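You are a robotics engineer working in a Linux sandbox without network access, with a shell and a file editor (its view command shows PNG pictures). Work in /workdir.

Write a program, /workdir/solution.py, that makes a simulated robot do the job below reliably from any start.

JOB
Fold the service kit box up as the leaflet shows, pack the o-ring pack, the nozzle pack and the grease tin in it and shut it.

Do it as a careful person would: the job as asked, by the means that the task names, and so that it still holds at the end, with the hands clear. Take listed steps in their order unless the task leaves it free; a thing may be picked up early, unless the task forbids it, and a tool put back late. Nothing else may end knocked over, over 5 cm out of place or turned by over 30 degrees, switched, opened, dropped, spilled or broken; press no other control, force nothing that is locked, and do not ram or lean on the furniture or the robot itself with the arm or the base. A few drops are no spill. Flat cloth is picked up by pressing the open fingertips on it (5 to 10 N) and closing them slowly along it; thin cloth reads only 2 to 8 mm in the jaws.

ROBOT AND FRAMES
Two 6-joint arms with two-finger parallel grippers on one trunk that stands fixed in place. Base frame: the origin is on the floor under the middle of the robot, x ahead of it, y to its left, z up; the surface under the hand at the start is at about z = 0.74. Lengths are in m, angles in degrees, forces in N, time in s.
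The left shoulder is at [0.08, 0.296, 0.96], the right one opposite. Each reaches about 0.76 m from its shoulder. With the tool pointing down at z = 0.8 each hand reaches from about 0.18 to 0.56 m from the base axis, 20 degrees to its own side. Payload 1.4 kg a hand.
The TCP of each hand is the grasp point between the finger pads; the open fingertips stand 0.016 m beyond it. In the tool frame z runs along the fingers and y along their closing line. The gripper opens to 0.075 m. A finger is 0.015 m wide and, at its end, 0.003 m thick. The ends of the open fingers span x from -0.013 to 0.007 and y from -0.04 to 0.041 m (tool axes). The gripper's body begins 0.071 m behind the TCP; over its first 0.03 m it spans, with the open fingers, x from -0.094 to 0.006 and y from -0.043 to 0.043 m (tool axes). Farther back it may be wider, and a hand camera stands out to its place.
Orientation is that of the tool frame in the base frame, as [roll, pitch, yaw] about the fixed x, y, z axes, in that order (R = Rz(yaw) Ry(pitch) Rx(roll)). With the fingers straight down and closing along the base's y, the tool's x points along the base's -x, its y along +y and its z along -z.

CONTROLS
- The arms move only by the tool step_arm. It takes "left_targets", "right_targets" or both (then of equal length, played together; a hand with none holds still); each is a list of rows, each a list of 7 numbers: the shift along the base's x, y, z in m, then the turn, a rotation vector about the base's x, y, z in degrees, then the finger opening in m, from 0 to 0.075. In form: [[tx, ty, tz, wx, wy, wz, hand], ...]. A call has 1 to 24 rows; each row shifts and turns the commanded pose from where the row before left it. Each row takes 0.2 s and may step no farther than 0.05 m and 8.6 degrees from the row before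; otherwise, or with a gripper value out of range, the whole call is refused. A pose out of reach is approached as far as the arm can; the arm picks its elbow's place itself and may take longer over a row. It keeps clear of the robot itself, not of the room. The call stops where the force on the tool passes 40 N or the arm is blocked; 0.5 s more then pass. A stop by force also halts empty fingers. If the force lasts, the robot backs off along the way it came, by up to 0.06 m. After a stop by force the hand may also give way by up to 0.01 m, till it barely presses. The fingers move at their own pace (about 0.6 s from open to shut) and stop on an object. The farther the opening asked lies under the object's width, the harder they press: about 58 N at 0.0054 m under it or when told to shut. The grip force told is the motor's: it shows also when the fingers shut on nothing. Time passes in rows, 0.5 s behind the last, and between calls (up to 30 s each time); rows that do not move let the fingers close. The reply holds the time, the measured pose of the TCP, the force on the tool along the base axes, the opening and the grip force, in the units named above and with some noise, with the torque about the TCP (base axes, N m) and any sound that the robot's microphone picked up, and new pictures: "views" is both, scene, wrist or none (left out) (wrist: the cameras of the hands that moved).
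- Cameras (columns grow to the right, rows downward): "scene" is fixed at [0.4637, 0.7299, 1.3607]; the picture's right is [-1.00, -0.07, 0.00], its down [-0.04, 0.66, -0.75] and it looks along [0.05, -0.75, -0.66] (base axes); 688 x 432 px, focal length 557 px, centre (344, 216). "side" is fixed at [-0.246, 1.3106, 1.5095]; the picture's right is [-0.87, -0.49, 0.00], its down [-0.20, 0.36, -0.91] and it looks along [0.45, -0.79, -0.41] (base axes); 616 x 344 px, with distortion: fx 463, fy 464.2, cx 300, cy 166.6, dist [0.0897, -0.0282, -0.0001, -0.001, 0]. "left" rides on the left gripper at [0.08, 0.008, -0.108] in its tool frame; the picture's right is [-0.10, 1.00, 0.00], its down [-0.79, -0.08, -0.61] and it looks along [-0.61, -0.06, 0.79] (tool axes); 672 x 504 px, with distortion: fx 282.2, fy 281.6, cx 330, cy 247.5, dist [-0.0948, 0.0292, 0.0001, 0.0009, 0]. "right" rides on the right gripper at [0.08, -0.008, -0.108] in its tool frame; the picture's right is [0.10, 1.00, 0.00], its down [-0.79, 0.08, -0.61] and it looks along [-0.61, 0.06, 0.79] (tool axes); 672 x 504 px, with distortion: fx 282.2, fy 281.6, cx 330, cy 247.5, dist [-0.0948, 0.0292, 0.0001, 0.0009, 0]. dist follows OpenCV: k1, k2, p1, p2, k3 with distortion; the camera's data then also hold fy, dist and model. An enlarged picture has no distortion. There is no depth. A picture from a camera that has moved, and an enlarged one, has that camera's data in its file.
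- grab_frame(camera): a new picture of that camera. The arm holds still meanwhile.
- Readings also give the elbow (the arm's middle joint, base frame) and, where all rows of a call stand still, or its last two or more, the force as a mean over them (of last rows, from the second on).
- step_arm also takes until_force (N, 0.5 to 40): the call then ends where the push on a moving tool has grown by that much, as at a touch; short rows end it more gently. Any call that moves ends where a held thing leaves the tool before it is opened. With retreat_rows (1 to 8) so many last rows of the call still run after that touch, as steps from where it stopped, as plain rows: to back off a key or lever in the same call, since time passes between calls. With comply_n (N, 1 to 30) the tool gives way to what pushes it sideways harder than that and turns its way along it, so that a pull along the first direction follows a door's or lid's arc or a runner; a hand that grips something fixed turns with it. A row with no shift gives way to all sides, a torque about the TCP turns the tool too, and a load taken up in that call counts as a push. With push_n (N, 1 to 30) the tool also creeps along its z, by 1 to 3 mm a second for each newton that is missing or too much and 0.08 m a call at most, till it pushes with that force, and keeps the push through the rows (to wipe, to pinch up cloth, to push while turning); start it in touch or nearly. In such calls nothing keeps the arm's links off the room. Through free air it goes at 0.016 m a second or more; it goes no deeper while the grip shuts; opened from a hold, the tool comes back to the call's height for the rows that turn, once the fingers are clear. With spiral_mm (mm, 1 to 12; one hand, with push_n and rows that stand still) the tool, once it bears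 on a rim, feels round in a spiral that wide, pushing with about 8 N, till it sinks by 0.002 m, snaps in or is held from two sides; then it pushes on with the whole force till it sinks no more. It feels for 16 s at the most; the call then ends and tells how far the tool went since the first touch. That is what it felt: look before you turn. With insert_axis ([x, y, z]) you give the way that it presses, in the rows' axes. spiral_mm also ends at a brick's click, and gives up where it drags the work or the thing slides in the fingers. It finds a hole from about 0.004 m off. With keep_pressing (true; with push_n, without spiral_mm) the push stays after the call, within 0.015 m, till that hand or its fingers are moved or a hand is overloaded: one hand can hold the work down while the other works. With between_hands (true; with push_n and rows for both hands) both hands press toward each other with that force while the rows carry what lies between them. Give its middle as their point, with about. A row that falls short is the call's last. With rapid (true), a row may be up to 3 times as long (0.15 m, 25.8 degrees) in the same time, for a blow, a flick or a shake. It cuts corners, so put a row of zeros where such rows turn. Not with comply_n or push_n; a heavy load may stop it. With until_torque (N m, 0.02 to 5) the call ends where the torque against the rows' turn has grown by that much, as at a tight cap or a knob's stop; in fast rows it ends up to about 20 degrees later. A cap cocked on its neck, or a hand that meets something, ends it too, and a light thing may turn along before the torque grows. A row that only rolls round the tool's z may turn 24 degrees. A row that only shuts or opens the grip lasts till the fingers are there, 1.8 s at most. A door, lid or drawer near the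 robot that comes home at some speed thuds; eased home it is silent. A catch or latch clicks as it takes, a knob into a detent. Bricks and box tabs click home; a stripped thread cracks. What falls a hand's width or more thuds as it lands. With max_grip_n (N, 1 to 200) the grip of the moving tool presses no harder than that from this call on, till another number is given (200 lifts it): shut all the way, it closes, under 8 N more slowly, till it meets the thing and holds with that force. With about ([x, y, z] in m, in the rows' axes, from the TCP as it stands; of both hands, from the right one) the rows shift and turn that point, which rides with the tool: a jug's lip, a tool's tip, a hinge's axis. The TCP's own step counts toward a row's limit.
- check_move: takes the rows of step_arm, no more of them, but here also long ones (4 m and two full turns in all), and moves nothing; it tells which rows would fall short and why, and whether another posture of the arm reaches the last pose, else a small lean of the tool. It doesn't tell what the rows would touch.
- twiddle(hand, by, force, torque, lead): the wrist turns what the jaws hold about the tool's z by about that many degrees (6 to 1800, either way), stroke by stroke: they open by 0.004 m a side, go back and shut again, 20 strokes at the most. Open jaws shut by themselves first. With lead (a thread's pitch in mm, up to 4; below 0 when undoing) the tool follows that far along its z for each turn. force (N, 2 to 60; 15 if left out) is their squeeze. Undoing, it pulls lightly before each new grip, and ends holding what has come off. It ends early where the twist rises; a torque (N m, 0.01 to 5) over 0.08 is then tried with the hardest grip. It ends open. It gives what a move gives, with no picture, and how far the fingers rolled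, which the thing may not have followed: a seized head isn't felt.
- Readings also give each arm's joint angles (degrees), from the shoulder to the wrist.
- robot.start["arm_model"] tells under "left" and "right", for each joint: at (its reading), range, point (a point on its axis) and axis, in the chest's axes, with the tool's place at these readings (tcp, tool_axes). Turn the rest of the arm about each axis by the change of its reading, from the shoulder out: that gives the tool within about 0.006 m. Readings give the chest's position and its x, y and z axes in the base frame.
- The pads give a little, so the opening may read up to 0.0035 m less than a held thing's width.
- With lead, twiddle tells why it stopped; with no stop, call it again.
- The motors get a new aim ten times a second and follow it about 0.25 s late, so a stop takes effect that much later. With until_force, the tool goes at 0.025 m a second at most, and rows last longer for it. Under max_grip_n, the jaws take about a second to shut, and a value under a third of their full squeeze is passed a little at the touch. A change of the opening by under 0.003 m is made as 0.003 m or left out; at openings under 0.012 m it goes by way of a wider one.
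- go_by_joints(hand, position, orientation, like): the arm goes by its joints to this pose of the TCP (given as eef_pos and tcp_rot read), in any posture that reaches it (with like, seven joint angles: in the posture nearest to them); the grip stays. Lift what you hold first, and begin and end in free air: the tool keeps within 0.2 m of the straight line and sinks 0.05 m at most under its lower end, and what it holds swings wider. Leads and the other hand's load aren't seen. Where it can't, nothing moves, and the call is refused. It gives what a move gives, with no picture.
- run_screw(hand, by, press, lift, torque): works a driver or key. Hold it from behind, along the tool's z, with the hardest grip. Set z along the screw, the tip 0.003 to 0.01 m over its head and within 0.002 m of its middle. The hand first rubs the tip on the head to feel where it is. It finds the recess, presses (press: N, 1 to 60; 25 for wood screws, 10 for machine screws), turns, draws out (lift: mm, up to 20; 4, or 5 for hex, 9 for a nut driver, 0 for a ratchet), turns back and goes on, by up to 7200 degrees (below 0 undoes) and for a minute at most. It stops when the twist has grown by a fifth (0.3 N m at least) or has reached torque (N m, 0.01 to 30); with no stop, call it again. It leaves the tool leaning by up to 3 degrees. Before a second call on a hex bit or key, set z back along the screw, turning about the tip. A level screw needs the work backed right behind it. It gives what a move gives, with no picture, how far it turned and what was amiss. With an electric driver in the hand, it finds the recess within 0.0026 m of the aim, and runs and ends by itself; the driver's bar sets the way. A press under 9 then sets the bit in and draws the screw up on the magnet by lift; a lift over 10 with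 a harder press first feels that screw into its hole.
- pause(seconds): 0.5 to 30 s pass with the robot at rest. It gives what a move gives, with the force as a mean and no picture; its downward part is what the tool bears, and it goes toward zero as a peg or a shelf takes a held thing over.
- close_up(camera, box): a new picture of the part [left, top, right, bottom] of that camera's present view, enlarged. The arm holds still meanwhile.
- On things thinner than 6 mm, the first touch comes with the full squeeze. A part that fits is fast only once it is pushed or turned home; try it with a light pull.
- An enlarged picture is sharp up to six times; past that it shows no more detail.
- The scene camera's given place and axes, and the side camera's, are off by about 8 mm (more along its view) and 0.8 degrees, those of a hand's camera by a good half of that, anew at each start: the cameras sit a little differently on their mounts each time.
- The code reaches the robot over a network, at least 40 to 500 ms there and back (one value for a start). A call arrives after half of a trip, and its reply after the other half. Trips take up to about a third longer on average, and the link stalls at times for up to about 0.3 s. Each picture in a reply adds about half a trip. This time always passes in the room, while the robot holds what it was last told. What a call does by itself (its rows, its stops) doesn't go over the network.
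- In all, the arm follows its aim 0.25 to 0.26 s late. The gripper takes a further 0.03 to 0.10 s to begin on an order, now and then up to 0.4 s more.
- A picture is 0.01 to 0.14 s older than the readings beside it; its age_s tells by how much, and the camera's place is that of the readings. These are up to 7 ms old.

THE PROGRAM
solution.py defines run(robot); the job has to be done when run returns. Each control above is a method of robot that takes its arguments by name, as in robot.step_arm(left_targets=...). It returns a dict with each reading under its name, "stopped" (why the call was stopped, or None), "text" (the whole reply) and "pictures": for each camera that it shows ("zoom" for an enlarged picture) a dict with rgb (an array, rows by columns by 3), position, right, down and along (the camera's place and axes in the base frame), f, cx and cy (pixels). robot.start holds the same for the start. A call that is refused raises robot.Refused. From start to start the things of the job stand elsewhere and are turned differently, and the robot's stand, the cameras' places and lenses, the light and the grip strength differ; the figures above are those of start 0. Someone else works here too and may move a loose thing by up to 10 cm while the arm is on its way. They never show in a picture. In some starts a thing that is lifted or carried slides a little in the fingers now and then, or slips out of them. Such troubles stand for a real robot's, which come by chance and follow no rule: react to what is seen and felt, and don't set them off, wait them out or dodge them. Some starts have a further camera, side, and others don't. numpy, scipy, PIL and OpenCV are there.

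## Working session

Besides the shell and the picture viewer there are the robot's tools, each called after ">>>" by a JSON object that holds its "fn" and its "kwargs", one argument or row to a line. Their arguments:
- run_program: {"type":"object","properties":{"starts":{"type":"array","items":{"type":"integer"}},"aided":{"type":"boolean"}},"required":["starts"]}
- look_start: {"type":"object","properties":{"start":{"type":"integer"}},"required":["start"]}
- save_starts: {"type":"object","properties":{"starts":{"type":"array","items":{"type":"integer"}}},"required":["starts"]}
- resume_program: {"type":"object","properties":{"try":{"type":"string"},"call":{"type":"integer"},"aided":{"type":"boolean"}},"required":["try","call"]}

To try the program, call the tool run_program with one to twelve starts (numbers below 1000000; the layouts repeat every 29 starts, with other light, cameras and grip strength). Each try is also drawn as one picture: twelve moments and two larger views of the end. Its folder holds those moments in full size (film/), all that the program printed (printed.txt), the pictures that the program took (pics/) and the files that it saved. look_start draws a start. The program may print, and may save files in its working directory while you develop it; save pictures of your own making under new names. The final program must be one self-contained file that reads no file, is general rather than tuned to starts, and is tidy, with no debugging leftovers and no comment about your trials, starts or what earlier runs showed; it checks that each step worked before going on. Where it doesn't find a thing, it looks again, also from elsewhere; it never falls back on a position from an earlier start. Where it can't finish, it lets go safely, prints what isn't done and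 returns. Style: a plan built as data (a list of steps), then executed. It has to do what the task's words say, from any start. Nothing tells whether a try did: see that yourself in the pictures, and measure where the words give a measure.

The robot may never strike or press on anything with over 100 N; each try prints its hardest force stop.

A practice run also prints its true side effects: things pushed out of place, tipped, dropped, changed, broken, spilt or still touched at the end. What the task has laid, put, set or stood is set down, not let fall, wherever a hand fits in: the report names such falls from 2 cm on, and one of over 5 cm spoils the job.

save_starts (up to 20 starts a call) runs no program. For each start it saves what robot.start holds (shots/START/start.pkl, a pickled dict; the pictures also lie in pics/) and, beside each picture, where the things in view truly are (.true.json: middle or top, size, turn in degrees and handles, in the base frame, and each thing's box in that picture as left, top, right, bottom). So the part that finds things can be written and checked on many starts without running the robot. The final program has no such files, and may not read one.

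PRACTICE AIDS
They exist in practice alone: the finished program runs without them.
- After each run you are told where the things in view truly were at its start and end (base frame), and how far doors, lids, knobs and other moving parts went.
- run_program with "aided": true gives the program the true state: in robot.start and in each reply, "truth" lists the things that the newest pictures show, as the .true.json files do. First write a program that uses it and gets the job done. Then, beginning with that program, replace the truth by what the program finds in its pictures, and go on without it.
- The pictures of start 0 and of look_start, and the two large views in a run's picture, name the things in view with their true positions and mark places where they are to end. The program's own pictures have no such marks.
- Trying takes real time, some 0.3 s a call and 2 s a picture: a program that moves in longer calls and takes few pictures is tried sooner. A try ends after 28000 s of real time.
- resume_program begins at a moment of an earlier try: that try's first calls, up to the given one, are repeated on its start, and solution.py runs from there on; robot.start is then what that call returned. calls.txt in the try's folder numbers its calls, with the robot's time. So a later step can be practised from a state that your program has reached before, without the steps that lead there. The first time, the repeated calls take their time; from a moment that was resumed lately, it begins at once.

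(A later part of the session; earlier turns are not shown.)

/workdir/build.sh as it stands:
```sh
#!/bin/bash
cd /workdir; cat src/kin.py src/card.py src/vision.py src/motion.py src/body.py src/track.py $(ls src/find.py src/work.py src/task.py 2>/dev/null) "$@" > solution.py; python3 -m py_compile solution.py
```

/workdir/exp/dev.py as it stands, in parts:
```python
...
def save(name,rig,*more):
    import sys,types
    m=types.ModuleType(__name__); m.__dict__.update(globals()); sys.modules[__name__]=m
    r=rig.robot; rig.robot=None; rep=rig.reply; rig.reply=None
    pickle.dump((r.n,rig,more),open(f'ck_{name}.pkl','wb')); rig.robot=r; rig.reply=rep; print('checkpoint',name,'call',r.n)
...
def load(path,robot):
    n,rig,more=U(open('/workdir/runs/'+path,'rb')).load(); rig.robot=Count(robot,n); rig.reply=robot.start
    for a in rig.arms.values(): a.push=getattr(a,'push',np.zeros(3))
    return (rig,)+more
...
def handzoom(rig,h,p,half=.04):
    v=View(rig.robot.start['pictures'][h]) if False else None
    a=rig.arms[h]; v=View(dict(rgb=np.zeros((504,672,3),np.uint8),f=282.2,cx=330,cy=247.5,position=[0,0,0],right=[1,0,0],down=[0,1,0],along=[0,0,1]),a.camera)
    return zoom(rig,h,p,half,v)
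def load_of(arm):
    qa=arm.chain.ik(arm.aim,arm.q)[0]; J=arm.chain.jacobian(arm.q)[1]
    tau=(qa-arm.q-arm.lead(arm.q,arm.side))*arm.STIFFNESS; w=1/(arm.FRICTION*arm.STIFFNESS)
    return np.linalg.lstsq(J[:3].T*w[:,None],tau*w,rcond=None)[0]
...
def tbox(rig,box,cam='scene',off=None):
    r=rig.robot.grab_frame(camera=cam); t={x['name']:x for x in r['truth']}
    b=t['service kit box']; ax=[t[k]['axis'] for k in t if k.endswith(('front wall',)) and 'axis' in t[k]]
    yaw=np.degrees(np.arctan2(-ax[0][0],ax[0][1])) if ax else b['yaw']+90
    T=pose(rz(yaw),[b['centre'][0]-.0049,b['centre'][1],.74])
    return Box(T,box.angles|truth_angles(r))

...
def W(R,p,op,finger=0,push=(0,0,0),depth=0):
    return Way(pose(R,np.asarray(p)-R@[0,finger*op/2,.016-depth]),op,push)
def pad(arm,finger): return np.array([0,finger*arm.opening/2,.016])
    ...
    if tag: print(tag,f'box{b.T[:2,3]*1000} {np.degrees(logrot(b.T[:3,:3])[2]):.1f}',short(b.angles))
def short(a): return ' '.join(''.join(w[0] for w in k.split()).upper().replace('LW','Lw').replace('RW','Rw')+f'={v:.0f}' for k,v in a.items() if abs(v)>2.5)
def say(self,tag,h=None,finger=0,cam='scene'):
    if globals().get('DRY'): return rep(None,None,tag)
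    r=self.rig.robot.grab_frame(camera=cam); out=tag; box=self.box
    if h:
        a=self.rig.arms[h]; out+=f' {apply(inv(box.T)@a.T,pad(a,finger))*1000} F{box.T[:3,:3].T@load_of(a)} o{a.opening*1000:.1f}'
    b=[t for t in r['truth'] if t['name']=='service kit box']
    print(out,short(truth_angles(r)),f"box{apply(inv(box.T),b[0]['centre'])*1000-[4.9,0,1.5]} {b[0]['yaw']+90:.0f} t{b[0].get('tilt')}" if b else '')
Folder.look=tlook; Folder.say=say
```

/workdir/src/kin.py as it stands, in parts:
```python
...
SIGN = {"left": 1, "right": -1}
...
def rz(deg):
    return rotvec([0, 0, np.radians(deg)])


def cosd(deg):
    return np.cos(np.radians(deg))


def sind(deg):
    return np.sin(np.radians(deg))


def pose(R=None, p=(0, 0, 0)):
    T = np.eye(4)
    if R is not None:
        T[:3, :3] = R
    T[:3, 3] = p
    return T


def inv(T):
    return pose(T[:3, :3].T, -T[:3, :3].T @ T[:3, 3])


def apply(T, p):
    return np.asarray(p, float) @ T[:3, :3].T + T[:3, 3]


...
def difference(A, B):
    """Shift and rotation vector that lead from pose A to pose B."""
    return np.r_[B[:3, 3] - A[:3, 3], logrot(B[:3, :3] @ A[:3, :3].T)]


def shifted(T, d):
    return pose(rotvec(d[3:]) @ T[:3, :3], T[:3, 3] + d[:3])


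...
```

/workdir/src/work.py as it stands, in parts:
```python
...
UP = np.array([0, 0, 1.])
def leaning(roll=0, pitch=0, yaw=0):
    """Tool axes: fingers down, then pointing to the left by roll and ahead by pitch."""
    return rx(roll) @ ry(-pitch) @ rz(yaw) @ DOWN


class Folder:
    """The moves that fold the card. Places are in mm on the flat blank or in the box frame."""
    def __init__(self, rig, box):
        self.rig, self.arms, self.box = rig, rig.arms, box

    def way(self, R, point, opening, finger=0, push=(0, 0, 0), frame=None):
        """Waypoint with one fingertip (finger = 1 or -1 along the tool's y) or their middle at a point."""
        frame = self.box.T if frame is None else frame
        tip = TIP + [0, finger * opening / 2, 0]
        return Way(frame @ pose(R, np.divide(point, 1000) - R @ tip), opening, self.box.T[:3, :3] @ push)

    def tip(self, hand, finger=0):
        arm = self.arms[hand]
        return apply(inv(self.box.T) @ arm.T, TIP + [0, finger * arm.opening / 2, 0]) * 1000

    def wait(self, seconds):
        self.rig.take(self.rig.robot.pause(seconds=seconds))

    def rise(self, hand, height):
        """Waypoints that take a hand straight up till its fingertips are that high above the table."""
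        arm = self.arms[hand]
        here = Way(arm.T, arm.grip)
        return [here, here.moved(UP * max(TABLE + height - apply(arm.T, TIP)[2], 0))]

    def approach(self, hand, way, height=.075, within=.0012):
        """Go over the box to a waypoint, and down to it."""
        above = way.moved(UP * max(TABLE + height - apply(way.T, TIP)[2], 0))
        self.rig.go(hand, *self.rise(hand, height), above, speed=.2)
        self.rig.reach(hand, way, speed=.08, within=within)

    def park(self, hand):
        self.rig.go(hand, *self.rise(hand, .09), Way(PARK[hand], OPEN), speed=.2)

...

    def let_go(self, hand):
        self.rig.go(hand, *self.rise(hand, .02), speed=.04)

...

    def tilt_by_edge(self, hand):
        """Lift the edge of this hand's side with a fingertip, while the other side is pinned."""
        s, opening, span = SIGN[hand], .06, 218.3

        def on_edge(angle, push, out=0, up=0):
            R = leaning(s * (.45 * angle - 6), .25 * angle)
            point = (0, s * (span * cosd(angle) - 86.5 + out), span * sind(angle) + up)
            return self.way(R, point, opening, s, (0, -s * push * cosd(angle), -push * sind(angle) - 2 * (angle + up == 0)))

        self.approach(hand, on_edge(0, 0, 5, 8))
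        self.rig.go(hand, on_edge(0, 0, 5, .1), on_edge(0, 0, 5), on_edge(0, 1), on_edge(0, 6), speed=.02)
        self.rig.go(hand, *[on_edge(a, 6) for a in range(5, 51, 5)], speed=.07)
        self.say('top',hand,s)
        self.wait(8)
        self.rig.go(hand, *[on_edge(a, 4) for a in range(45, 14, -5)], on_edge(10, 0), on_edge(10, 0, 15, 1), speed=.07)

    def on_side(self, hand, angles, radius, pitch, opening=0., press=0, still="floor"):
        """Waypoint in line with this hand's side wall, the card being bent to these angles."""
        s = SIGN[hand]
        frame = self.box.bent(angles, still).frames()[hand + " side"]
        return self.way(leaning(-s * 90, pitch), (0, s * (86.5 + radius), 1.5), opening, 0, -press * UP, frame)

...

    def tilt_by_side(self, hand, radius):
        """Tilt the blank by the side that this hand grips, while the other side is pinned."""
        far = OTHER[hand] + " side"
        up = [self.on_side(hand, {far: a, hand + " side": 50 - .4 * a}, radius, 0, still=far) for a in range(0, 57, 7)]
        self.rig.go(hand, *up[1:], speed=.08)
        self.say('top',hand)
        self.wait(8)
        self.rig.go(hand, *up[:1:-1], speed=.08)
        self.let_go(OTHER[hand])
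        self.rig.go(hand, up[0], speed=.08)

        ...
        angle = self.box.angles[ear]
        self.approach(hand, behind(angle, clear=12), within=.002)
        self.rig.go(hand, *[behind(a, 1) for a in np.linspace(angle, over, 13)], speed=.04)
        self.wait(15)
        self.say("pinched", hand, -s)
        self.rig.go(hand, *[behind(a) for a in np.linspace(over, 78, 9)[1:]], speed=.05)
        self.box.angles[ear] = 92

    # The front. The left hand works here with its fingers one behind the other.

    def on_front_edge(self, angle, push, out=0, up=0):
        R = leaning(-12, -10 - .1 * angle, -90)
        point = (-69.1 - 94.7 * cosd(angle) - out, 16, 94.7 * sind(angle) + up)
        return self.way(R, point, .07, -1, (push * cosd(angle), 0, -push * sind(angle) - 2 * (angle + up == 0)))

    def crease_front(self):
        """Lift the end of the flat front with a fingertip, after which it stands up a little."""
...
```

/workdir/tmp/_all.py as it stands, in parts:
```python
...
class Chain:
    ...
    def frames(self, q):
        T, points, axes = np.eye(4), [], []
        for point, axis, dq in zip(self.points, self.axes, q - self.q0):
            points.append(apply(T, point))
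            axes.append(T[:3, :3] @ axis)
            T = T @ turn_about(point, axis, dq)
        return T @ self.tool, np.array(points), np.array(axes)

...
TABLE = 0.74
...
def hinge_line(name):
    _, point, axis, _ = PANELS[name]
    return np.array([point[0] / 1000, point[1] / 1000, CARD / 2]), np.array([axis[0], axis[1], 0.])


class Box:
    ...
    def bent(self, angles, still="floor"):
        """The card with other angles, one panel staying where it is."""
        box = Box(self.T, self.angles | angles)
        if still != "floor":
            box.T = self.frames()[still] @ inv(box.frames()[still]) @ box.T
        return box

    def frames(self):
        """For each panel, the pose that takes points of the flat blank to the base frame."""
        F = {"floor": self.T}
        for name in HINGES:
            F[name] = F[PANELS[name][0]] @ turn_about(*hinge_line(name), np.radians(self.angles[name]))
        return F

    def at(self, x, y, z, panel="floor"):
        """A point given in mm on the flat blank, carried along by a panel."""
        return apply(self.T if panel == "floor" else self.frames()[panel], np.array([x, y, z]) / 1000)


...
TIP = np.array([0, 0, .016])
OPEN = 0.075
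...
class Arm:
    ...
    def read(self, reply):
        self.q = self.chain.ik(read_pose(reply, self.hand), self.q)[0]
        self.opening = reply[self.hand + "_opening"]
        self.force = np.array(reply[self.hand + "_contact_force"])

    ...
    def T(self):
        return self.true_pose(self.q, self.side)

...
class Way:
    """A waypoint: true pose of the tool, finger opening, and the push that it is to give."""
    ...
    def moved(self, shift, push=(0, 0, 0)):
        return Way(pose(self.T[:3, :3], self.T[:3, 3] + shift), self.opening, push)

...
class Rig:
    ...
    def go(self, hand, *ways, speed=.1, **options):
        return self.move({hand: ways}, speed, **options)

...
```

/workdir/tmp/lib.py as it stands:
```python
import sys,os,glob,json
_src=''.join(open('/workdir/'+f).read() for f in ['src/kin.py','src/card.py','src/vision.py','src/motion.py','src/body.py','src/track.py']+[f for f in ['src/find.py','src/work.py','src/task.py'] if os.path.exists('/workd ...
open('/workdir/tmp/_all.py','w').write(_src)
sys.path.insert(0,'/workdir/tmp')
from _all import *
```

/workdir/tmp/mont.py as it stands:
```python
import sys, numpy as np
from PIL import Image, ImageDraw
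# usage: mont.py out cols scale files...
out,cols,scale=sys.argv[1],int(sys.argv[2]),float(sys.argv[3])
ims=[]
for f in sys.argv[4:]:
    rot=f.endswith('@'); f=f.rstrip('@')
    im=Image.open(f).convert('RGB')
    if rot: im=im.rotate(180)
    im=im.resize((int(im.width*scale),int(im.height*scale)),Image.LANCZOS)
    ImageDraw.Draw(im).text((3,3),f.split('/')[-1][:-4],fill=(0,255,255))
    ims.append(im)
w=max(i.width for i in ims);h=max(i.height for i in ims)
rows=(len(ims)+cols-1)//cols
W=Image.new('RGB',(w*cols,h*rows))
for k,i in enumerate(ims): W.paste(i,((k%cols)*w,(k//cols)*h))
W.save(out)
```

```bash
cd /workdir; python3 - <<'E'
s=open('src/work.py').read()
s=s.replace('''        self.rig, self.arms, self.box = rig, rig.arms, box
''','''        self.rig, self.arms, self.box = rig, rig.arms, box

    @property
    def frame(self):
        """The box frame, turned by quarters so that it runs with the base's axes."""
        return self.box.T @ pose(rz(-90 * round(yaw_of(self.box.T) / 90)))
''')
s=s.replace("frame = self.box.T if frame is None else frame","frame = self.frame if frame is None else frame").replace("opening, self.box.T[:3, :3] @ push)","opening, self.frame[:3, :3] @ push)").replace("return apply(inv(self.box.T) @ arm.T, TIP + [0, finger","return apply(inv(self.frame) @ arm.T, TIP + [0, finger")
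s=s.replace('''    def let_go(self, hand):''','''    def pin(self, hand, x, y, lean=25, force=18):
        """Pin the card to the table with the shut fingers."""
        R = leaning(-SIGN[hand] * lean, 5)
        self.approach(hand, self.way(R, (x, y, 13), 0.), within=.002)
        self.rig.go(hand, self.way(R, (x, y, 2), 0.), self.way(R, (x, y, 4), 0., push=-force * UP), speed=.02)

    def carry(self, hand, target, lift=.006):
        """Take the box, which this hand grips, to another place on the table."""
        arm, middle = self.arms[hand], pose(None, (.058, 0, 0))
        grip = inv(self.box.T @ middle) @ arm.T
        d = difference(self.box.T @ middle, target @ middle)
        ways = [Way(shifted(self.box.T @ middle, d * t) @ grip, arm.grip) for t in np.linspace(0, 1, 10)]
        self.rig.go(hand, *[way.moved(UP * lift) for way in ways], ways[-1], speed=.08)
        self.box.T = arm.T @ inv(middle @ grip)
        self.box.T = pose(rz(yaw_of(self.box.T)), (*self.box.T[:2, 3], TABLE))

    def let_go(self, hand):''')
a=s.index('    def tilt_by_edge'); b=s.index('    def on_side')
s=s[:a]+'''    def lift_edge(self, hand, hinge, span, push, top=50):
        """Lift an edge on this hand's side with a fingertip, about a crease that is pinned."""
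        s, opening = SIGN[hand], .06

        def on_edge(angle, push, out=0, up=0):
            R = leaning(s * (.45 * angle - 6), .25 * angle)
            point = (0, s * (hinge + span * cosd(angle) + out), span * sind(angle) + up)
            return self.way(R, point, opening, s, (0, -s * push * cosd(angle), -push * sind(angle) - 2 * (angle + up == 0)))

        self.approach(hand, on_edge(0, 0, 5, 8))
        self.rig.go(hand, on_edge(0, 0, 5, .1), on_edge(0, 0, 5), on_edge(0, 1), on_edge(0, push), speed=.02)
        self.say('in', hand, s)
        self.rig.go(hand, *[on_edge(a, push) for a in np.linspace(0, top, 11)[1:]], speed=.07)
        self.say('top',hand,s)
        self.wait(8)
        self.rig.go(hand, *[on_edge(a, .6 * push) for a in np.linspace(top, 15, 8)[1:]], on_edge(10, 0), on_edge(10, 0, 15, 1), speed=.07)

'''+s[b:]
s=s[:s.index('    # The front. The left hand')]
open('src/work.py','w').write(s)
s=open('src/kin.py').read()
s=s.replace('''def inv(T):''','''def yaw_of(T):
    return np.degrees(np.arctan2(T[1, 0], T[0, 0]))


def inv(T):''')
open('src/kin.py','w').write(s)
s=open('exp/dev.py').read()
s=s.replace("""    yaw=np.degrees(np.arctan2(-ax[0][0],ax[0][1])) if ax else b['yaw']+90""","""    yaw=np.degrees(np.arctan2(-ax[0][0],ax[0][1])) if ax else b['yaw']+90
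    yaw=(yaw-yaw_of(box.T)+90)%180-90+yaw_of(box.T)""")
s=s.replace("out+=f' {apply(inv(box.T)@a.T,pad(a,finger))*1000} F{box.T[:3,:3].T@load_of(a)}","out+=f' {apply(inv(self.frame)@a.T,pad(a,finger))*1000} F{self.frame[:3,:3].T@load_of(a)}")
s=s.replace("""f"box{apply(inv(box.T),b[0]['centre'])*1000-[4.9,0,1.5]} {b[0]['yaw']+90:.0f}""","""f"box{apply(inv(self.frame),np.array(b[0]['centre'])-[.0049,0,0])*1000-[0,0,1.5]} {b[0]['yaw']+90:.0f}""")
s=s.replace("def short(a): return ' '.join(''.join(w[0] for w in k.split()).upper().replace('LW','Lw').replace('RW','Rw')","def short(a): return ' '.join(''.join(w[0] for w in k.split()).upper()")
s+='''
def dev_shift(f,hand,c,yaw,to,width):
    rig=f.rig; turn=(yaw+90)%180-90
    a=W(leaning(0,0,turn),[c[0]-.0049,c[1],.745],.07); b=W(leaning(0,0,0),[*to,.745],0.)
    f.approach(hand,a,within=.002); rig.grip(hand,0.,max_grip_n=20); print('grip',rig.arms[hand].opening)
    f.approach(hand,b,within=.002); rig.grip(hand,.07,max_grip_n=200); rig.go(hand,*f.rise(hand,.08))
'''
open('exp/dev.py','w').write(s)
E
cat > exp/e22.py <<'E'
def run(robot):
    rig,box=load('028_start2/ck_ears.pkl',robot); f=Folder(rig,box)
    dev_shift(f,'left',(.488,.232),-163,(.50,.30),45)
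    dev_shift(f,'right',(.469,-.18),25,(.44,-.30),36)
    dev_shift(f,'right',(.334,-.26),0,(.31,-.30),47); f.park('right')
    f.approach('left',f.on_side('left',{},20,0,.02)); rig.grip('left',0.)
    f.carry('left',pose(rz(-90),(.40,.058,.74))); f.say('turned','left'); rig.grip('left',.02); f.park('left'); f.look('look')
    save('turned',rig,f.box)
    f.pin('right',0,0); f.say('pin','right')
    f.lift_edge('left',69.1,94.7,9); f.say('lifted'); f.park('left'); f.park('right'); f.look('look')
    save('lifted',rig,f.box)
E
cd tmp; python3 dry.py exp/e22.py; cd ..; ./build.sh exp/dev.py exp/e22.py
```

```text
grip 0.0
grip 0.0
grip 0.0Traceback (most recent call last):
  File "/workdir/tmp/dry.py", line 50, in <module>
    exec(open('/workdir/'+sys.argv[1]).read(),A.__dict__); A.run(Robot()); rep(None,None,'end'); print('time',A.CLOCK)
                                                           ~~~~~^^^^^^^^^
  File "<string>", line 7, in run
  File "/workdir/tmp/_all.py", line 770, in carry
    self.rig.go(hand, *[way.moved(UP * lift) for way in ways], ways[-1], speed=.08)
    ~~~~~~~~~~~^^^^^^^^^^^^^^^^^^^^^^^^^^^^^^^^^^^^^^^^^^^^^^^^^^^^^^^^^^^^^^^^^^^^
  File "/workdir/tmp/_all.py", line 424, in go
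    return self.move({hand: ways}, speed, **options)
           ~~~~~~~~~^^^^^^^^^^^^^^^^^^^^^^^^^^^^^^^^
  File "/workdir/tmp/dry.py", line 35, in move
    plans={h:self.arms[h].rows_along(w) for h,w in dense.items()}
             ~~~~~~~~~~~~~~~~~~~~~~~^^^
  File "/workdir/tmp/_all.py", line 348, in rows_along
    aims, side = self.aims_along(steps)
                 ~~~~~~~~~~~~~~~^^^^^^^
  File "/workdir/tmp/_all.py", line 327, in aims_along
    q = self.joints_for(way.T, q)
  File "/workdir/tmp/_all.py", line 311, in joints_for
    raise Unreachable(f"{self.hand} hand at {T[:3, 3].round(3)}, joints {np.degrees(q).round()}")
_all.Unreachable: left hand at [0.5 0.1 0.8], joints [ 32.  82.  15.  87.  86. -53.]
```

```bash
cd /workdir; sed -i "s/rig.grip('left',0.)$/rig.grip('left',0.); f.swing_side('left',83,100,20,0)/" exp/e22.py; cd tmp; python3 dry.py exp/e22.py; cd ..; ./build.sh exp/dev.py exp/e22.py
```

```text
grip 0.0
grip 0.0
grip 0.0
turned 
pin 
in 
top arms=20(f-/rail)
lifted 
end 
time 85.00000000000003
```

>>> {"fn": "resume_program", "kwargs": {
  "try": "028_start2",
  "call": 211,
  "aided": true
}}

```text
start 2: the program ran to its end; ended at 650 s after 72 calls; force stops 0; side effects: none; picture: runs/032_start2/film.png
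truly, at the start (base frame, m): service kit box middle [0.372, -0.001, 0.741], turned -94.0 degrees; o-ring pack middle [0.488, 0.232, 0.749], turned -163.0 degrees; service kit box inside top [0.374, -0.001, 0.743], turned -94.0 degrees; nozzle pack middle [0.469, -0.18, 0.749], turned 25.0 degrees; grease tin middle [0.334, -0.26, 0.749], turned -130.0 degrees; service kit box right front ear middle [0.27, -0.103, 0.741], turned to -0.0 degrees (shut 90.0, open 0.0); service kit box left front ear middle [0.286, 0.115, 0.741], turned to -0.0 degrees (shut 90.0, open 0.0); service kit box right side middle [0.364, -0.11, 0.741], turned to 0.0 degrees (shut 90.0, open 0.0); service kit box left side middle [0.38, 0.108, 0.741], turned to 0.0 degrees (shut 90.0, open 0.0); service kit box front wall middle [0.281, 0.006, 0.741], turned to -0.0 degrees (shut 90.0, open 0.0); service kit box wall top middle [0.255, 0.008, 0.741], turned to -0.0 degrees (shut 90.0, open 0.0); service kit box inner wall middle [0.23, 0.01, 0.741], turned to 0.0 degrees (shut 90.0, open 0.0); service kit box left back ear middle [0.471, 0.101, 0.741], turned to 0.0 degrees (shut 90.0, open 0.0); service kit box right back ear middle [0.455, -0.116, 0.741], turned to 0.0 degrees (shut 90.0, open 0.0); service kit box back wall middle [0.464, -0.008, 0.741], turned to -0.0 degrees (shut 90.0, open 0.0); service kit box left lid wing middle [0.56, 0.084, 0.741], turned to 0.0 degrees (shut 90.0, open 0.0)
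truly, at the end (base frame, m): service kit box middle [0.377, 0.053, 0.741], turned -178.0 degrees; o-ring pack middle [0.501, 0.298, 0.749], turned 180.0 degrees; service kit box inside top [0.377, 0.051, 0.743], turned -178.0 degrees; nozzle pack middle [0.443, -0.3, 0.749], turned 0.0 degrees; grease tin middle [0.317, -0.298, 0.749], turned -130.0 degrees; service kit box inner wall middle [0.372, 0.194, 0.759], turned to 0.4 degrees (shut 90.0, open 0.0); service kit box lid flap middle [0.385, -0.207, 0.742], turned to -0.0 degrees (shut 90.0, open 0.0); service kit box wall top middle [0.373, 0.169, 0.753], turned to 0.2 degrees (shut 90.0, open 0.0); service kit box right front ear middle [0.314, 0.115, 0.767], turned to 93.6 degrees (shut 90.0, open 0.0); service kit box right lid wing middle [0.284, -0.131, 0.742], turned to 1.0 degrees (shut 90.0, open 0.0); adjusting knob middle [0.405, -0.57, 0.853], turned -90.0 degrees; service kit box front wall middle [0.374, 0.144, 0.747], turned to 13.2 degrees (shut 90.0, open 0.0); folded work t-shirt middle [0.378, 0.553, 0.769], turned -89.0 degrees; service kit box lid middle [0.382, -0.125, 0.742], turned to 0.0 degrees (shut 90.0, open 0.0); folded work t-shirt middle [0.385, 0.556, 0.749], turned -91.0 degrees; service kit box left front ear middle [0.436, 0.127, 0.767], turned to 78.0 degrees (shut 90.0, open 0.0)
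truly, parts that move: service kit box right front ear turns from 90 (shut) to 0 (open) degrees: -0 at the start, -0 to 93.7 on the way, 93.6 at the end; service kit box left front ear turns from 90 (shut) to 0 (open) degrees: -0 at the start, -0 to 78 on the way, 78 at the end; service kit box right side turns from 90 (shut) to 0 (open) degrees: 0 at the start, 0 to 83.3 on the way, 83.2 at the end; service kit box left side turns from 90 (shut) to 0 (open) degrees: 0 at the start, 0 to 92.2 on the way, 83.6 at the end; service kit box front wall turns from 90 (shut) to 0 (open) degrees: -0 at the start, -0.2 to 33.6 on the way, 13.2 at the end; service kit box wall top turns from 90 (shut) to 0 (open) degrees: -0 at the start, -0 to 14.4 on the way, 0.2 at the end; service kit box inner wall turns from 90 (shut) to 0 (open) degrees: 0 at the start, 0 to 13 on the way, 0.4 at the end; service kit box left back ear turns from 90 (shut) to 0 (open) degrees: 0 at the start, 0 to 90.8 on the way, 90.7 at the end
grip 0.0437
grip 0.0357
grip 0.0453
turned [71.  -0.2 29.2] F[ 1.   0.4 -1.6] o2.1 LS=92 LBE=91 LFE=78 RFE=94 RBE=89 RS=83 box[-13.8  -0.    4.5] -90 t3
look box[373.1  59. ] -88.9 LS=83 LFE=78 LBE=91 RS=83 RFE=94 RBE=89
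checkpoint turned call 262
pin [-5.1 -4.2  0.2] F[  0.   -0.  -17.9] o0.0 RBE=89 RS=83 LBE=91 RFE=94 LS=84 LFE=78 box[ 0.  -0.  -0.5] -89 t0
in [  1.7 161.1   0.4] F[-0.5 -8.4 -2.7] o60.7 RBE=89 RS=83 LFE=78 LBE=91 RFE=94 LS=84 box[ 0.  -0.  -0.5] -89 t0
top [  0.2 127.5  64.3] F[-1.2 -5.1 -4.2] o60.5 IW=13 WT=14 FW=32 RFE=94 LFE=78 RBE=89 RS=83 LBE=91 LS=84 box[-0.1 -5.  -0.5] -88 t0
lifted FW=13 RBE=89 RS=83 LBE=91 RFE=94 LS=84 LFE=78 box[-1.1 -5.  -0.5] -88 t0
look box[372.1  53. ] -88.3 FW=13 LS=83 LFE=78 LBE=91 RS=83 RFE=94 RBE=89
checkpoint lifted call 283
```

```bash
cd /workdir; python3 - <<'E'
s=open('src/work.py').read()
a=s.index('    def on_side'); b=s.index('    def tilt_by_side')
s=s[:a]+'''    def flap_frame(self, hand, flap, angles, still="floor"):
        """Frame on a flap's crease that runs with the base's axes if the flap lies flat on this hand's side."""
        point, axis = hinge_line(flap)
        x = SIGN[hand] * axis
        return self.box.bent(angles, still).frames()[flap] @ pose(np.c_[x, np.cross(UP, x), UP], point)

    def on_flap(self, hand, flap, angles, radius, pitch=0, opening=0., press=0, still="floor", along=0):
        """Waypoint in line with a flap, the card being bent to these angles."""
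        s = SIGN[hand]
        return self.way(leaning(-s * 90, pitch), (along, s * radius, 0), opening, 0, -press * UP,
                        self.flap_frame(hand, flap, angles, still))

    def on_side(self, hand, *args, **more):
        return self.on_flap(hand, hand + " side", *args, **more)

    def swing_side(self, hand, start, end, radius, pitch, press=0):
        angles = np.linspace(start, end, int(abs(end - start) / 9) + 2)[1:]
        return self.rig.go(hand, *[self.on_side(hand, {hand + " side": a}, radius, pitch, 0., press) for a in angles], speed=.08)

    def take_flap(self, hand, flap, width, crease):
        """Slide a finger under a flap that stands up a little on a crease, and grip it."""
        s, opening = SIGN[hand], .014
        slope = max(38, self.box.angles[crease])
        R = leaning(s * (slope - 90))
        edge = apply(inv(self.frame) @ self.flap_frame(hand, flap, {}), (0, s * width / 1000, 0)) * 1000 - [0, 0, 1.5]
        depth = min((edge[2] + 1.5 - 4) / sind(slope) + 2, 20)
        under = edge + R[:, 2] * depth
        under[2] = max(under[2] - 2, 4)
        self.approach(hand, self.way(R, (0, edge[1] + s * 8, under[2]), opening, s))
        self.rig.go(hand, self.way(R, under, opening, s), speed=.02)
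        self.rig.go(hand, self.on_flap(hand, flap, {crease: slope}, width - depth, 0, opening), speed=.03)
        self.rig.grip(hand, 0.)
        self.box.angles[crease] = slope
        return width - depth

    def take_side(self, hand):
        """Grip a side that stands up a little and raise it."""
        side = hand + " side"
        radius = self.take_flap(hand, side, 45.3, side)
        self.swing_side(hand, self.box.angles[side], 105, radius, 0, 2)
        self.swing_side(hand, 105, 50, radius, 0)
        self.box.angles[side] = 50
        return radius

'''+s[b:]
open('src/work.py','w').write(s)
E
cat > exp/e23.py <<'E'
def run(robot):
    rig,box=load('032_start2/ck_lifted.pkl',robot); f=Folder(rig,box)
    r=f.take_flap('left','inner wall',42.9,'front wall'); f.say(f'taken {r}','left')
    def on(t,press=7,op=0.): return f.on_flap('left','inner wall',{'front wall':max(38-t,4),'wall top':t/2,'inner wall':t/2},r,0,op,press)
    for a,b in ((0,34),(34,70),(70,100),(100,120)):
        rig.go('left',*[on(t) for t in np.linspace(a,b,5)[1:]],speed=.06); f.say(f't{b}','left')
        if b in(70,120): handzoom(rig,'left',f.box.at(-118,-80,5),.04)
    f.wait(10)
    rig.go('left',*[on(t,2) for t in np.linspace(120,65,7)[1:]],speed=.06); rig.grip('left',.02); f.say('let','left')
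    f.park('left'); f.look('look')
    save('rolled',rig,f.box)
E
cd tmp; python3 dry.py exp/e23.py; cd ..; ./build.sh exp/dev.py exp/e23.py
```

```text
taken 22.9 
t34 
t70 
t100 
t120 
let 
end 
time 26.8
```

>>> {"fn": "resume_program", "kwargs": {
  "try": "032_start2",
  "call": 283,
  "aided": true
}}

```text
start 2: the program ran to its end; ended at 691 s after 22 calls; force stops 0; side effects: none; picture: runs/033_start2/film.png
truly, at the start (base frame, m): service kit box middle [0.372, -0.001, 0.741], turned -94.0 degrees; o-ring pack middle [0.488, 0.232, 0.749], turned -163.0 degrees; service kit box inside top [0.374, -0.001, 0.743], turned -94.0 degrees; nozzle pack middle [0.469, -0.18, 0.749], turned 25.0 degrees; grease tin middle [0.334, -0.26, 0.749], turned -130.0 degrees; service kit box right front ear middle [0.27, -0.103, 0.741], turned to -0.0 degrees (shut 90.0, open 0.0); service kit box left front ear middle [0.286, 0.115, 0.741], turned to -0.0 degrees (shut 90.0, open 0.0); service kit box right side middle [0.364, -0.11, 0.741], turned to 0.0 degrees (shut 90.0, open 0.0); service kit box left side middle [0.38, 0.108, 0.741], turned to 0.0 degrees (shut 90.0, open 0.0); service kit box front wall middle [0.281, 0.006, 0.741], turned to -0.0 degrees (shut 90.0, open 0.0); service kit box wall top middle [0.255, 0.008, 0.741], turned to -0.0 degrees (shut 90.0, open 0.0); service kit box inner wall middle [0.23, 0.01, 0.741], turned to 0.0 degrees (shut 90.0, open 0.0); service kit box left back ear middle [0.471, 0.101, 0.741], turned to 0.0 degrees (shut 90.0, open 0.0); service kit box right back ear middle [0.455, -0.116, 0.741], turned to 0.0 degrees (shut 90.0, open 0.0); service kit box back wall middle [0.464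, -0.008, 0.741], turned to -0.0 degrees (shut 90.0, open 0.0); service kit box left lid wing middle [0.56, 0.084, 0.741], turned to 0.0 degrees (shut 90.0, open 0.0)
truly, at the end (base frame, m): service kit box middle [0.377, 0.054, 0.742], turned -178.0 degrees; o-ring pack middle [0.501, 0.298, 0.749], turned 180.0 degrees; service kit box inside top [0.377, 0.052, 0.743], turned -178.0 degrees; nozzle pack middle [0.443, -0.3, 0.749], turned 0.0 degrees; grease tin middle [0.317, -0.298, 0.749], turned -130.0 degrees; service kit box inner wall middle [0.373, 0.179, 0.774], turned to 64.6 degrees (shut 90.0, open 0.0); service kit box lid flap middle [0.385, -0.206, 0.742], turned to 0.3 degrees (shut 90.0, open 0.0); service kit box wall top middle [0.373, 0.171, 0.751], turned to 0.1 degrees (shut 90.0, open 0.0); service kit box right front ear middle [0.314, 0.116, 0.767], turned to 93.3 degrees (shut 90.0, open 0.0); adjusting knob middle [0.405, -0.57, 0.853], turned -90.0 degrees; service kit box right lid wing middle [0.284, -0.13, 0.742], turned to 0.9 degrees (shut 90.0, open 0.0); service kit box front wall middle [0.374, 0.145, 0.746], turned to 12.0 degrees (shut 90.0, open 0.0); folded work t-shirt middle [0.378, 0.553, 0.769], turned -89.0 degrees; service kit box lid middle [0.383, -0.124, 0.742], turned to -0.1 degrees (shut 90.0, open 0.0); service kit box left front ear middle [0.436, 0.128, 0.767], turned to 78.1 degrees (shut 90.0, open 0.0); folded work t-shirt middle [0.385, 0.556, 0.749], turned -91.0 degrees
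truly, parts that move: service kit box right front ear turns from 90 (shut) to 0 (open) degrees: -0 at the start, -0 to 93.7 on the way, 93.3 at the end; service kit box left front ear turns from 90 (shut) to 0 (open) degrees: -0 at the start, -0 to 78.1 on the way, 78.1 at the end; service kit box right side turns from 90 (shut) to 0 (open) degrees: 0 at the start, 0 to 83.3 on the way, 83.1 at the end; service kit box left side turns from 90 (shut) to 0 (open) degrees: 0 at the start, 0 to 92.2 on the way, 83.4 at the end; service kit box front wall turns from 90 (shut) to 0 (open) degrees: -0 at the start, -0.2 to 33.6 on the way, 12 at the end; service kit box wall top turns from 90 (shut) to 0 (open) degrees: -0 at the start, -1.2 to 14.4 on the way, 0.1 at the end; service kit box inner wall turns from 90 (shut) to 0 (open) degrees: 0 at the start, -0.8 to 115.4 on the way, 64.6 at the end; service kit box left back ear turns from 90 (shut) to 0 (open) degrees: 0 at the start, 0 to 90.8 on the way, 90.5 at the end
taken 22.9 [ -5.1 128.   47. ] F[-0.  -0.4 -0.4] o2.1 IW=7 WT=7 FW=22 LFE=78 RFE=93 RS=83 LS=84 RBE=89 LBE=91 box[-0.2 -8.   3.5] -88 t2
t34 [ -4.7 138.8  16.8] F[ 0.1  0.6 -5.6] o2.1 IW=25 WT=12 FW=7 LFE=78 RFE=93 RS=83 LS=83 RBE=89 LBE=91 box[-2.1 -3.9  8.5] -89 t7
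t70 [ -4.2 124.1  28.5] F[-0.1  0.8 -6. ] o2.1 IW=58 WT=12 FW=7 RFE=93 LFE=78 RS=83 LS=83 RBE=89 LBE=91 box[-2.2 -5.9  5.5] -89 t4
t100 [ -4.2 110.5  26.9] F[-0.2  0.8 -5.7] o2.1 IW=93 WT=10 FW=7 RFE=93 LFE=78 RS=83 LS=83 RBE=89 LBE=91 box[-1.2 -6.   8.5] -89 t7
t120 [ -3.7 101.3  23.5] F[ 0.1  0.9 -5.9] o2.1 IW=114 FW=7 WT=8 RFE=93 LFE=78 RS=83 LS=83 RBE=89 LBE=91 box[ 0.8 -7.   8.5] -88 t7
let [ -3.4 131.   27.3] F[-0.3 -0.5 -1.8] o20.0 IW=66 FW=12 LFE=78 RFE=93 RS=83 LS=83 RBE=89 LBE=90 box[0.  1.  0.5] -88 t0
look box[372.1  54. ] -88.3 FW=12 IW=65 LS=83 LFE=78 LBE=91 RS=83 RFE=93 RBE=89
checkpoint rolled call 305
```

```bash
cd /workdir; cat >> src/work.py <<'E'
    # The front, with the box turned so that it lies to the left.

    def raise_front(self):
        """Wedge the outer finger under the front wall and push it upright."""
        R = leaning(-40)

        def behind(angle, push=0, out=0):
            along, outward = np.array([0, cosd(angle), sind(angle)]), np.array([0, sind(angle), -cosd(angle)])
            face = np.array([0, 69.1, 1.5]) + 1.5 * outward
            corner = face + 52.5 * along
            point = face + 42 * along if angle > 50 else corner + R[:, 2] * min(10.5, (corner[2] - 4) / sind(50))
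            return self.way(R, point + [0, out, 0], OPEN, 1, -push * outward)

        angle = self.box.angles["front wall"]
        self.approach("left", behind(angle, out=12))
        self.rig.go("left", behind(angle), *[behind(a, min(4.5, (a - angle) / 6)) for a in np.linspace(angle + 6, 90, 12)], speed=.05)

    def over_front(self, angle, push):
        """The outer finger behind the upright front wall, the inner one on the inner wall."""
        roll = np.interp(angle, (90, 160), (-36, 0))
        top = np.interp(angle, (135, 180), (0, 85))
        crease = np.array([69.1 - 6.9 * sind(top), 46.4 + 6.9 * cosd(top)])
        y, z = crease + 31 * np.array([-sind(angle), cosd(angle)]) + 1.5 * np.array([-cosd(angle), -sind(angle)]) * -1
        return self.way(leaning(roll), (0, y, z), (70.6 - y) / cosd(roll) / 1000, -1, (0, -push, 0))
E
cat > exp/e24.py <<'E'
def run(robot):
    rig,box=load('033_start2/ck_rolled.pkl',robot); f=Folder(rig,box)
    f.pin('right',0,-10,30); f.say('pin','right')
    f.raise_front(); f.say('raised','left',1); handzoom(rig,'left',f.box.at(-60,-80,30),.06)
    w=f.over_front(55,4.5); rig.go('left',w,speed=.05); f.say('over','left',1)
    for a,b,p,q in ((55,90,4.5,2),(90,120,2,1),(120,150,1,1),(150,180,1,1)):
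        rig.go('left',*[f.over_front(t,u) for t,u in list(zip(np.linspace(a,b,5),np.linspace(p,q,5)))[1:]],speed=.03); f.say(f't{b}','left',1)
        handzoom(rig,'left',f.box.at(-60,-80,30),.06)
    rig.grip('left',0.); f.say('pinched','left',1); handzoom(rig,'left',f.box.at(-60,-80,30),.06)
    save('pinched',rig,f.box)
E
python3 - <<'E'
s=open('/workdir/src/work.py').read()
s=s.replace("+ 1.5 * np.array([-cosd(angle), -sind(angle)]) * -1","+ 1.5 * np.array([cosd(angle), sind(angle)])")
open('/workdir/src/work.py','w').write(s)
E
cd tmp; python3 dry.py exp/e24.py; cd ..; ./build.sh exp/dev.py exp/e24.py
```

```text
pin 
raised arms=20(f-/rail)
over 
t90 
t120 
t150 
t180 arms=21(rail/rail)
pinched 
end 
time 28.799999999999997
```

>>> {"fn": "resume_program", "kwargs": {
  "try": "033_start2",
  "call": 305,
  "aided": true
}}

```text
start 2: the program ran to its end; ended at 728 s after 28 calls; force stops 0; side effects: kit mailer is still touched; kit mailer inner is still touched; picture: runs/034_start2/film.png
truly, at the start (base frame, m): service kit box middle [0.372, -0.001, 0.741], turned -94.0 degrees; o-ring pack middle [0.488, 0.232, 0.749], turned -163.0 degrees; service kit box inside top [0.374, -0.001, 0.743], turned -94.0 degrees; nozzle pack middle [0.469, -0.18, 0.749], turned 25.0 degrees; grease tin middle [0.334, -0.26, 0.749], turned -130.0 degrees; service kit box right front ear middle [0.27, -0.103, 0.741], turned to -0.0 degrees (shut 90.0, open 0.0); service kit box left front ear middle [0.286, 0.115, 0.741], turned to -0.0 degrees (shut 90.0, open 0.0); service kit box right side middle [0.364, -0.11, 0.741], turned to 0.0 degrees (shut 90.0, open 0.0); service kit box left side middle [0.38, 0.108, 0.741], turned to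 0.0 degrees (shut 90.0, open 0.0); service kit box front wall middle [0.281, 0.006, 0.741], turned to -0.0 degrees (shut 90.0, open 0.0); service kit box wall top middle [0.255, 0.008, 0.741], turned to -0.0 degrees (shut 90.0, open 0.0); service kit box inner wall middle [0.23, 0.01, 0.741], turned to 0.0 degrees (shut 90.0, open 0.0); service kit box left back ear middle [0.471, 0.101, 0.741], turned to 0.0 degrees (shut 90.0, open 0.0); service kit box right back ear middle [0.455, -0.116, 0.741], turned to 0.0 degrees (shut 90.0, open 0.0); service kit box back wall middle [0.464, -0.008, 0.741], turned to -0.0 degrees (shut 90.0, open 0.0); service kit box left lid wing middle [0.56, 0.084, 0.741], turned to 0.0 degrees (shut 90.0, open 0.0)
truly, at the end (base frame, m): service kit box middle [0.377, 0.05, 0.741], turned -178.0 degrees; o-ring pack middle [0.501, 0.298, 0.749], turned 180.0 degrees; service kit box inside top [0.377, 0.049, 0.743], turned -178.0 degrees; nozzle pack middle [0.443, -0.3, 0.749], turned 0.0 degrees; grease tin middle [0.317, -0.298, 0.749], turned -130.0 degrees; service kit box wall top middle [0.375, 0.115, 0.79], turned to 8.5 degrees (shut 90.0, open 0.0); service kit box inner wall middle [0.376, 0.092, 0.791], turned to 81.9 degrees (shut 90.0, open 0.0); service kit box front wall middle [0.375, 0.118, 0.764], turned to 94.2 degrees (shut 90.0, open 0.0); service kit box left front ear middle [0.44, 0.106, 0.769], turned to 113.3 degrees (shut 90.0, open 0.0); service kit box back wall middle [0.379, -0.042, 0.741], turned to 0.1 degrees (shut 90.0, open 0.0); service kit box right front ear middle [0.31, 0.101, 0.768], turned to 117.2 degrees (shut 90.0, open 0.0); service kit box right back ear middle [0.313, -0.018, 0.768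], turned to 88.8 degrees (shut 90.0, open 0.0); service kit box left back ear middle [0.444, -0.013, 0.768], turned to 90.5 degrees (shut 90.0, open 0.0); service kit box right side middle [0.286, 0.048, 0.764], turned to 79.2 degrees (shut 90.0, open 0.0); service kit box left side middle [0.468, 0.053, 0.764], turned to 79.2 degrees (shut 90.0, open 0.0); service kit box lid middle [0.382, -0.128, 0.742], turned to -0.1 degrees (shut 90.0, open 0.0)
truly, parts that move: service kit box right front ear turns from 90 (shut) to 0 (open) degrees: -0 at the start, -0 to 133.5 on the way, 117.2 at the end; service kit box left front ear turns from 90 (shut) to 0 (open) degrees: -0 at the start, -0 to 122.4 on the way, 113.3 at the end; service kit box right side turns from 90 (shut) to 0 (open) degrees: 0 at the start, 0 to 83.2 on the way, 79.2 at the end; service kit box left side turns from 90 (shut) to 0 (open) degrees: 0 at the start, 0 to 83.6 on the way, 79.2 at the end; service kit box front wall turns from 90 (shut) to 0 (open) degrees: -0 at the start, -0 to 94.8 on the way, 94.2 at the end; service kit box wall top turns from 90 (shut) to 0 (open) degrees: -0 at the start, -1.2 to 12.2 on the way, 8.5 at the end; service kit box inner wall turns from 90 (shut) to 0 (open) degrees: 0 at the start, -0.8 to 115.4 on the way, 81.9 at the end; service kit box left back ear turns from 90 (shut) to 0 (open) degrees: 0 at the start, 0 to 90.7 on the way, 90.5 at the end
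pin [ -2.4 -12.2   0.1] F[ -0.2  -0.5 -17.1] o0.0 RBE=89 LBE=90 RS=83 LS=83 RFE=93 LFE=78 FW=12 IW=65 box[ 0.   0.  -0.5] -88 t0
raised [-2.6 68.3 43. ] F[-0.2 -3.2  0.4] o75.0 IW=65 FW=91 RFE=93 RBE=89 LBE=90 LFE=92 RS=83 LS=81 box[-1.  -1.  -0.5] -88 t0
over [ 0.2 64.8 57.3] F[-0.8 -3.1 -1.3] o32.2 IW=65 FW=86 RFE=94 LFE=94 RBE=89 LBE=90 RS=83 LS=81 box[-0.1 -3.  -0.5] -88 t0
t90 [ 0.6 56.7 54.7] F[ 0.4 -3.4 -9.2] o40.7 IW=74 WT=7 FW=95 RBE=89 LBE=90 LFE=122 RFE=134 RS=81 LS=79 box[-0.1 -3.  -0.5] -88 t0
t120 [ 1.3 55.3 53.3] F[  1.2  -2.4 -11.2] o30.8 IW=81 WT=6 FW=95 LFE=117 RBE=89 LBE=90 RFE=126 RS=80 LS=78 box[-0.1 -4.  -0.5] -88 t0
t150 [ 1.6 54.7 52.6] F[  1.1  -1.2 -13.9] o21.6 IW=82 WT=6 FW=94 LFE=112 RFE=119 RBE=89 LBE=90 RS=80 LS=78 box[-0.1 -4.  -0.5] -88 t0
t180 [ 1.8 54.8 51.5] F[  1.3  -1.2 -17.5] o9.7 IW=82 WT=7 FW=94 LFE=113 RFE=119 RBE=89 LBE=90 RS=79 LS=79 box[-0.1 -4.  -0.5] -88 t0
pinched [ 1.4 53.5 51. ] F[  1.   -1.7 -17.8] o0.0 WT=8 IW=82 FW=94 LFE=113 RFE=117 RBE=89 LBE=90 RS=79 LS=79 box[-0.1 -4.  -0.5] -88 t0
checkpoint pinched call 333
```

```bash
cd /workdir; python3 tmp/mont.py tmp/a.png 3 .8 $(ls runs/034_start2/pics/*zoom.png | sed -n '1,3p;6p') $(ls runs/034_start2/pics/*scene.png | sed -n '2p;4p')
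```

```text
(no output)
```

View /workdir/tmp/a.png

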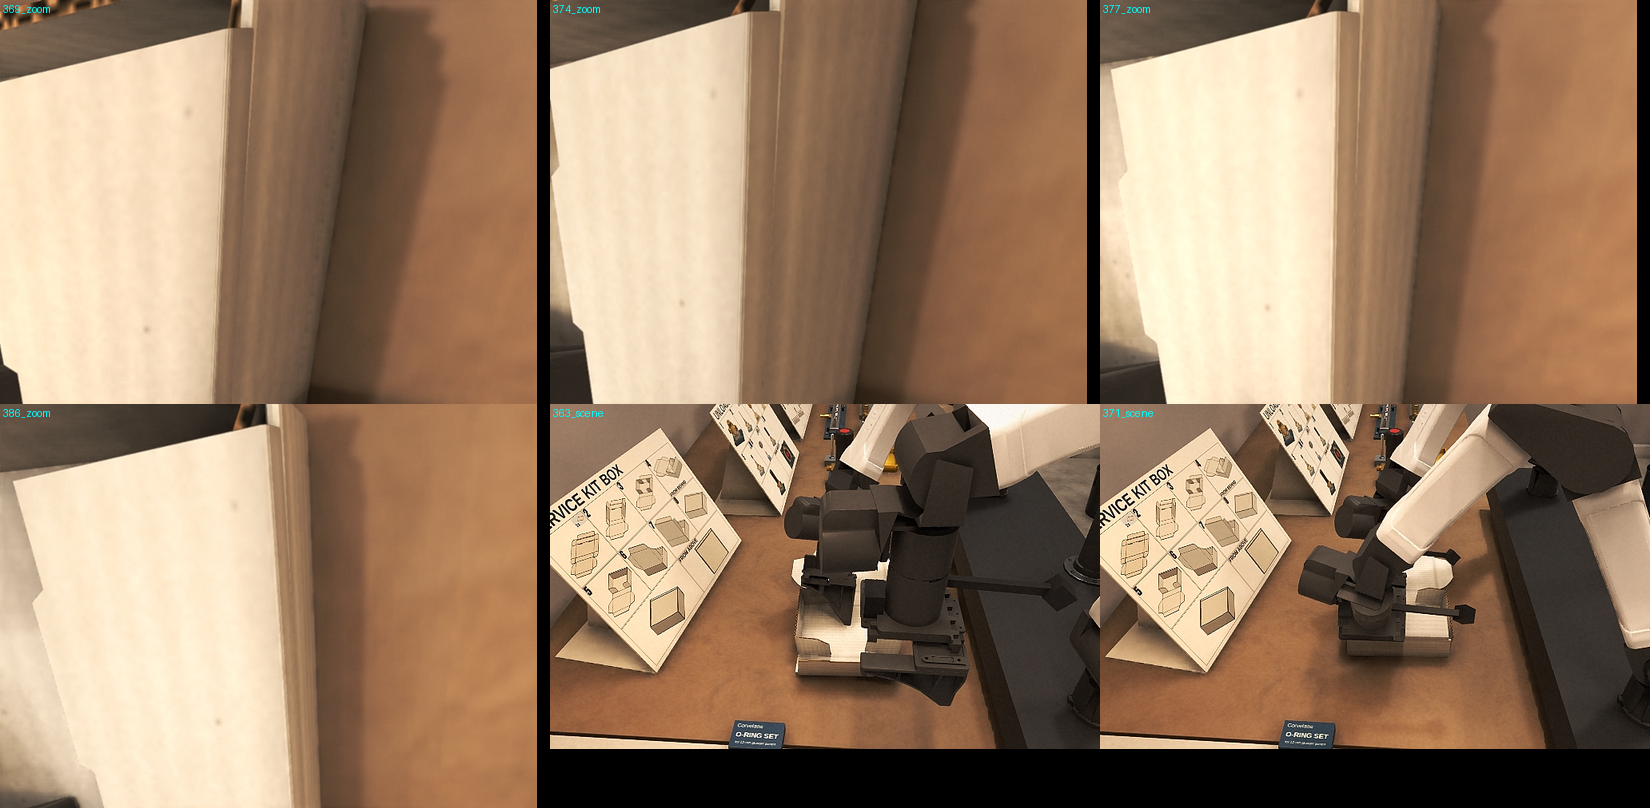

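```bash
cd /workdir; python3 - <<'E'
s=open('src/work.py').read()
s=s[:s.index('    def over_front')]+'''    def over_front(self, angle, front=86):
        """The outer finger behind the upright front wall, the inner one on the inner wall."""
        top = np.interp(angle, (135, 180), (0, 80))
        frames = self.box.bent({"front wall": front, "wall top": top, "inner wall": angle - top}).frames()
        inner = apply(inv(self.frame) @ frames["inner wall"], (-.152, 0, 0)) * 1000
        height = min(inner[2], 41)
        across = np.array([0, 70.6 + height * cosd(front), height]) - inner
        R = leaning(np.degrees(np.arctan2(across[2], across[1])))
        return self.way(R, inner, np.linalg.norm(across) / 1000, -1, (0, -np.interp(angle, (65, 90, 115), (3.3, 1.5, 0)), 0))
'''
s=s.replace("behind(a, min(4.5, (a - angle) / 6)) for a in np.linspace(angle + 6, 90, 12)","behind(a, min(3.5, (a - angle) / 6)) for a in np.linspace(angle + 6, 86, 12)")
open('src/work.py','w').write(s)
E
cat > exp/e24.py <<'E'
def run(robot):
    rig,box=load('033_start2/ck_rolled.pkl',robot); f=Folder(rig,box)
    f.pin('right',0,-10,30)
    f.raise_front(); f.say('raised','left',1)
    w=f.over_front(62); rig.go('left',w,speed=.03); f.say('over','left',1)
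    for a,b in ((62,90),(90,120),(120,150),(150,180)):
        rig.go('left',*[f.over_front(t) for t in np.linspace(a,b,6)[1:]],speed=.03); f.say(f't{b}','left',1)
        if b>140: handzoom(rig,'left',f.box.at(-60,-50,20),.06)
    rig.grip('left',0.); f.say('pinched','left',1); handzoom(rig,'left',f.box.at(-60,-50,20),.06)
    save('pinched',rig,f.box)
E
cd tmp; python3 dry.py exp/e24.py; cd ..; ./build.sh exp/dev.py exp/e24.py
```

```text
raised arms=22(f-/rail)
over 
t90 
t120 arms=21(rail/rail)
t150 arms=20(rail/rail)
t180 arms=22(rail/rail)
pinched 
end 
time 30.199999999999996
```

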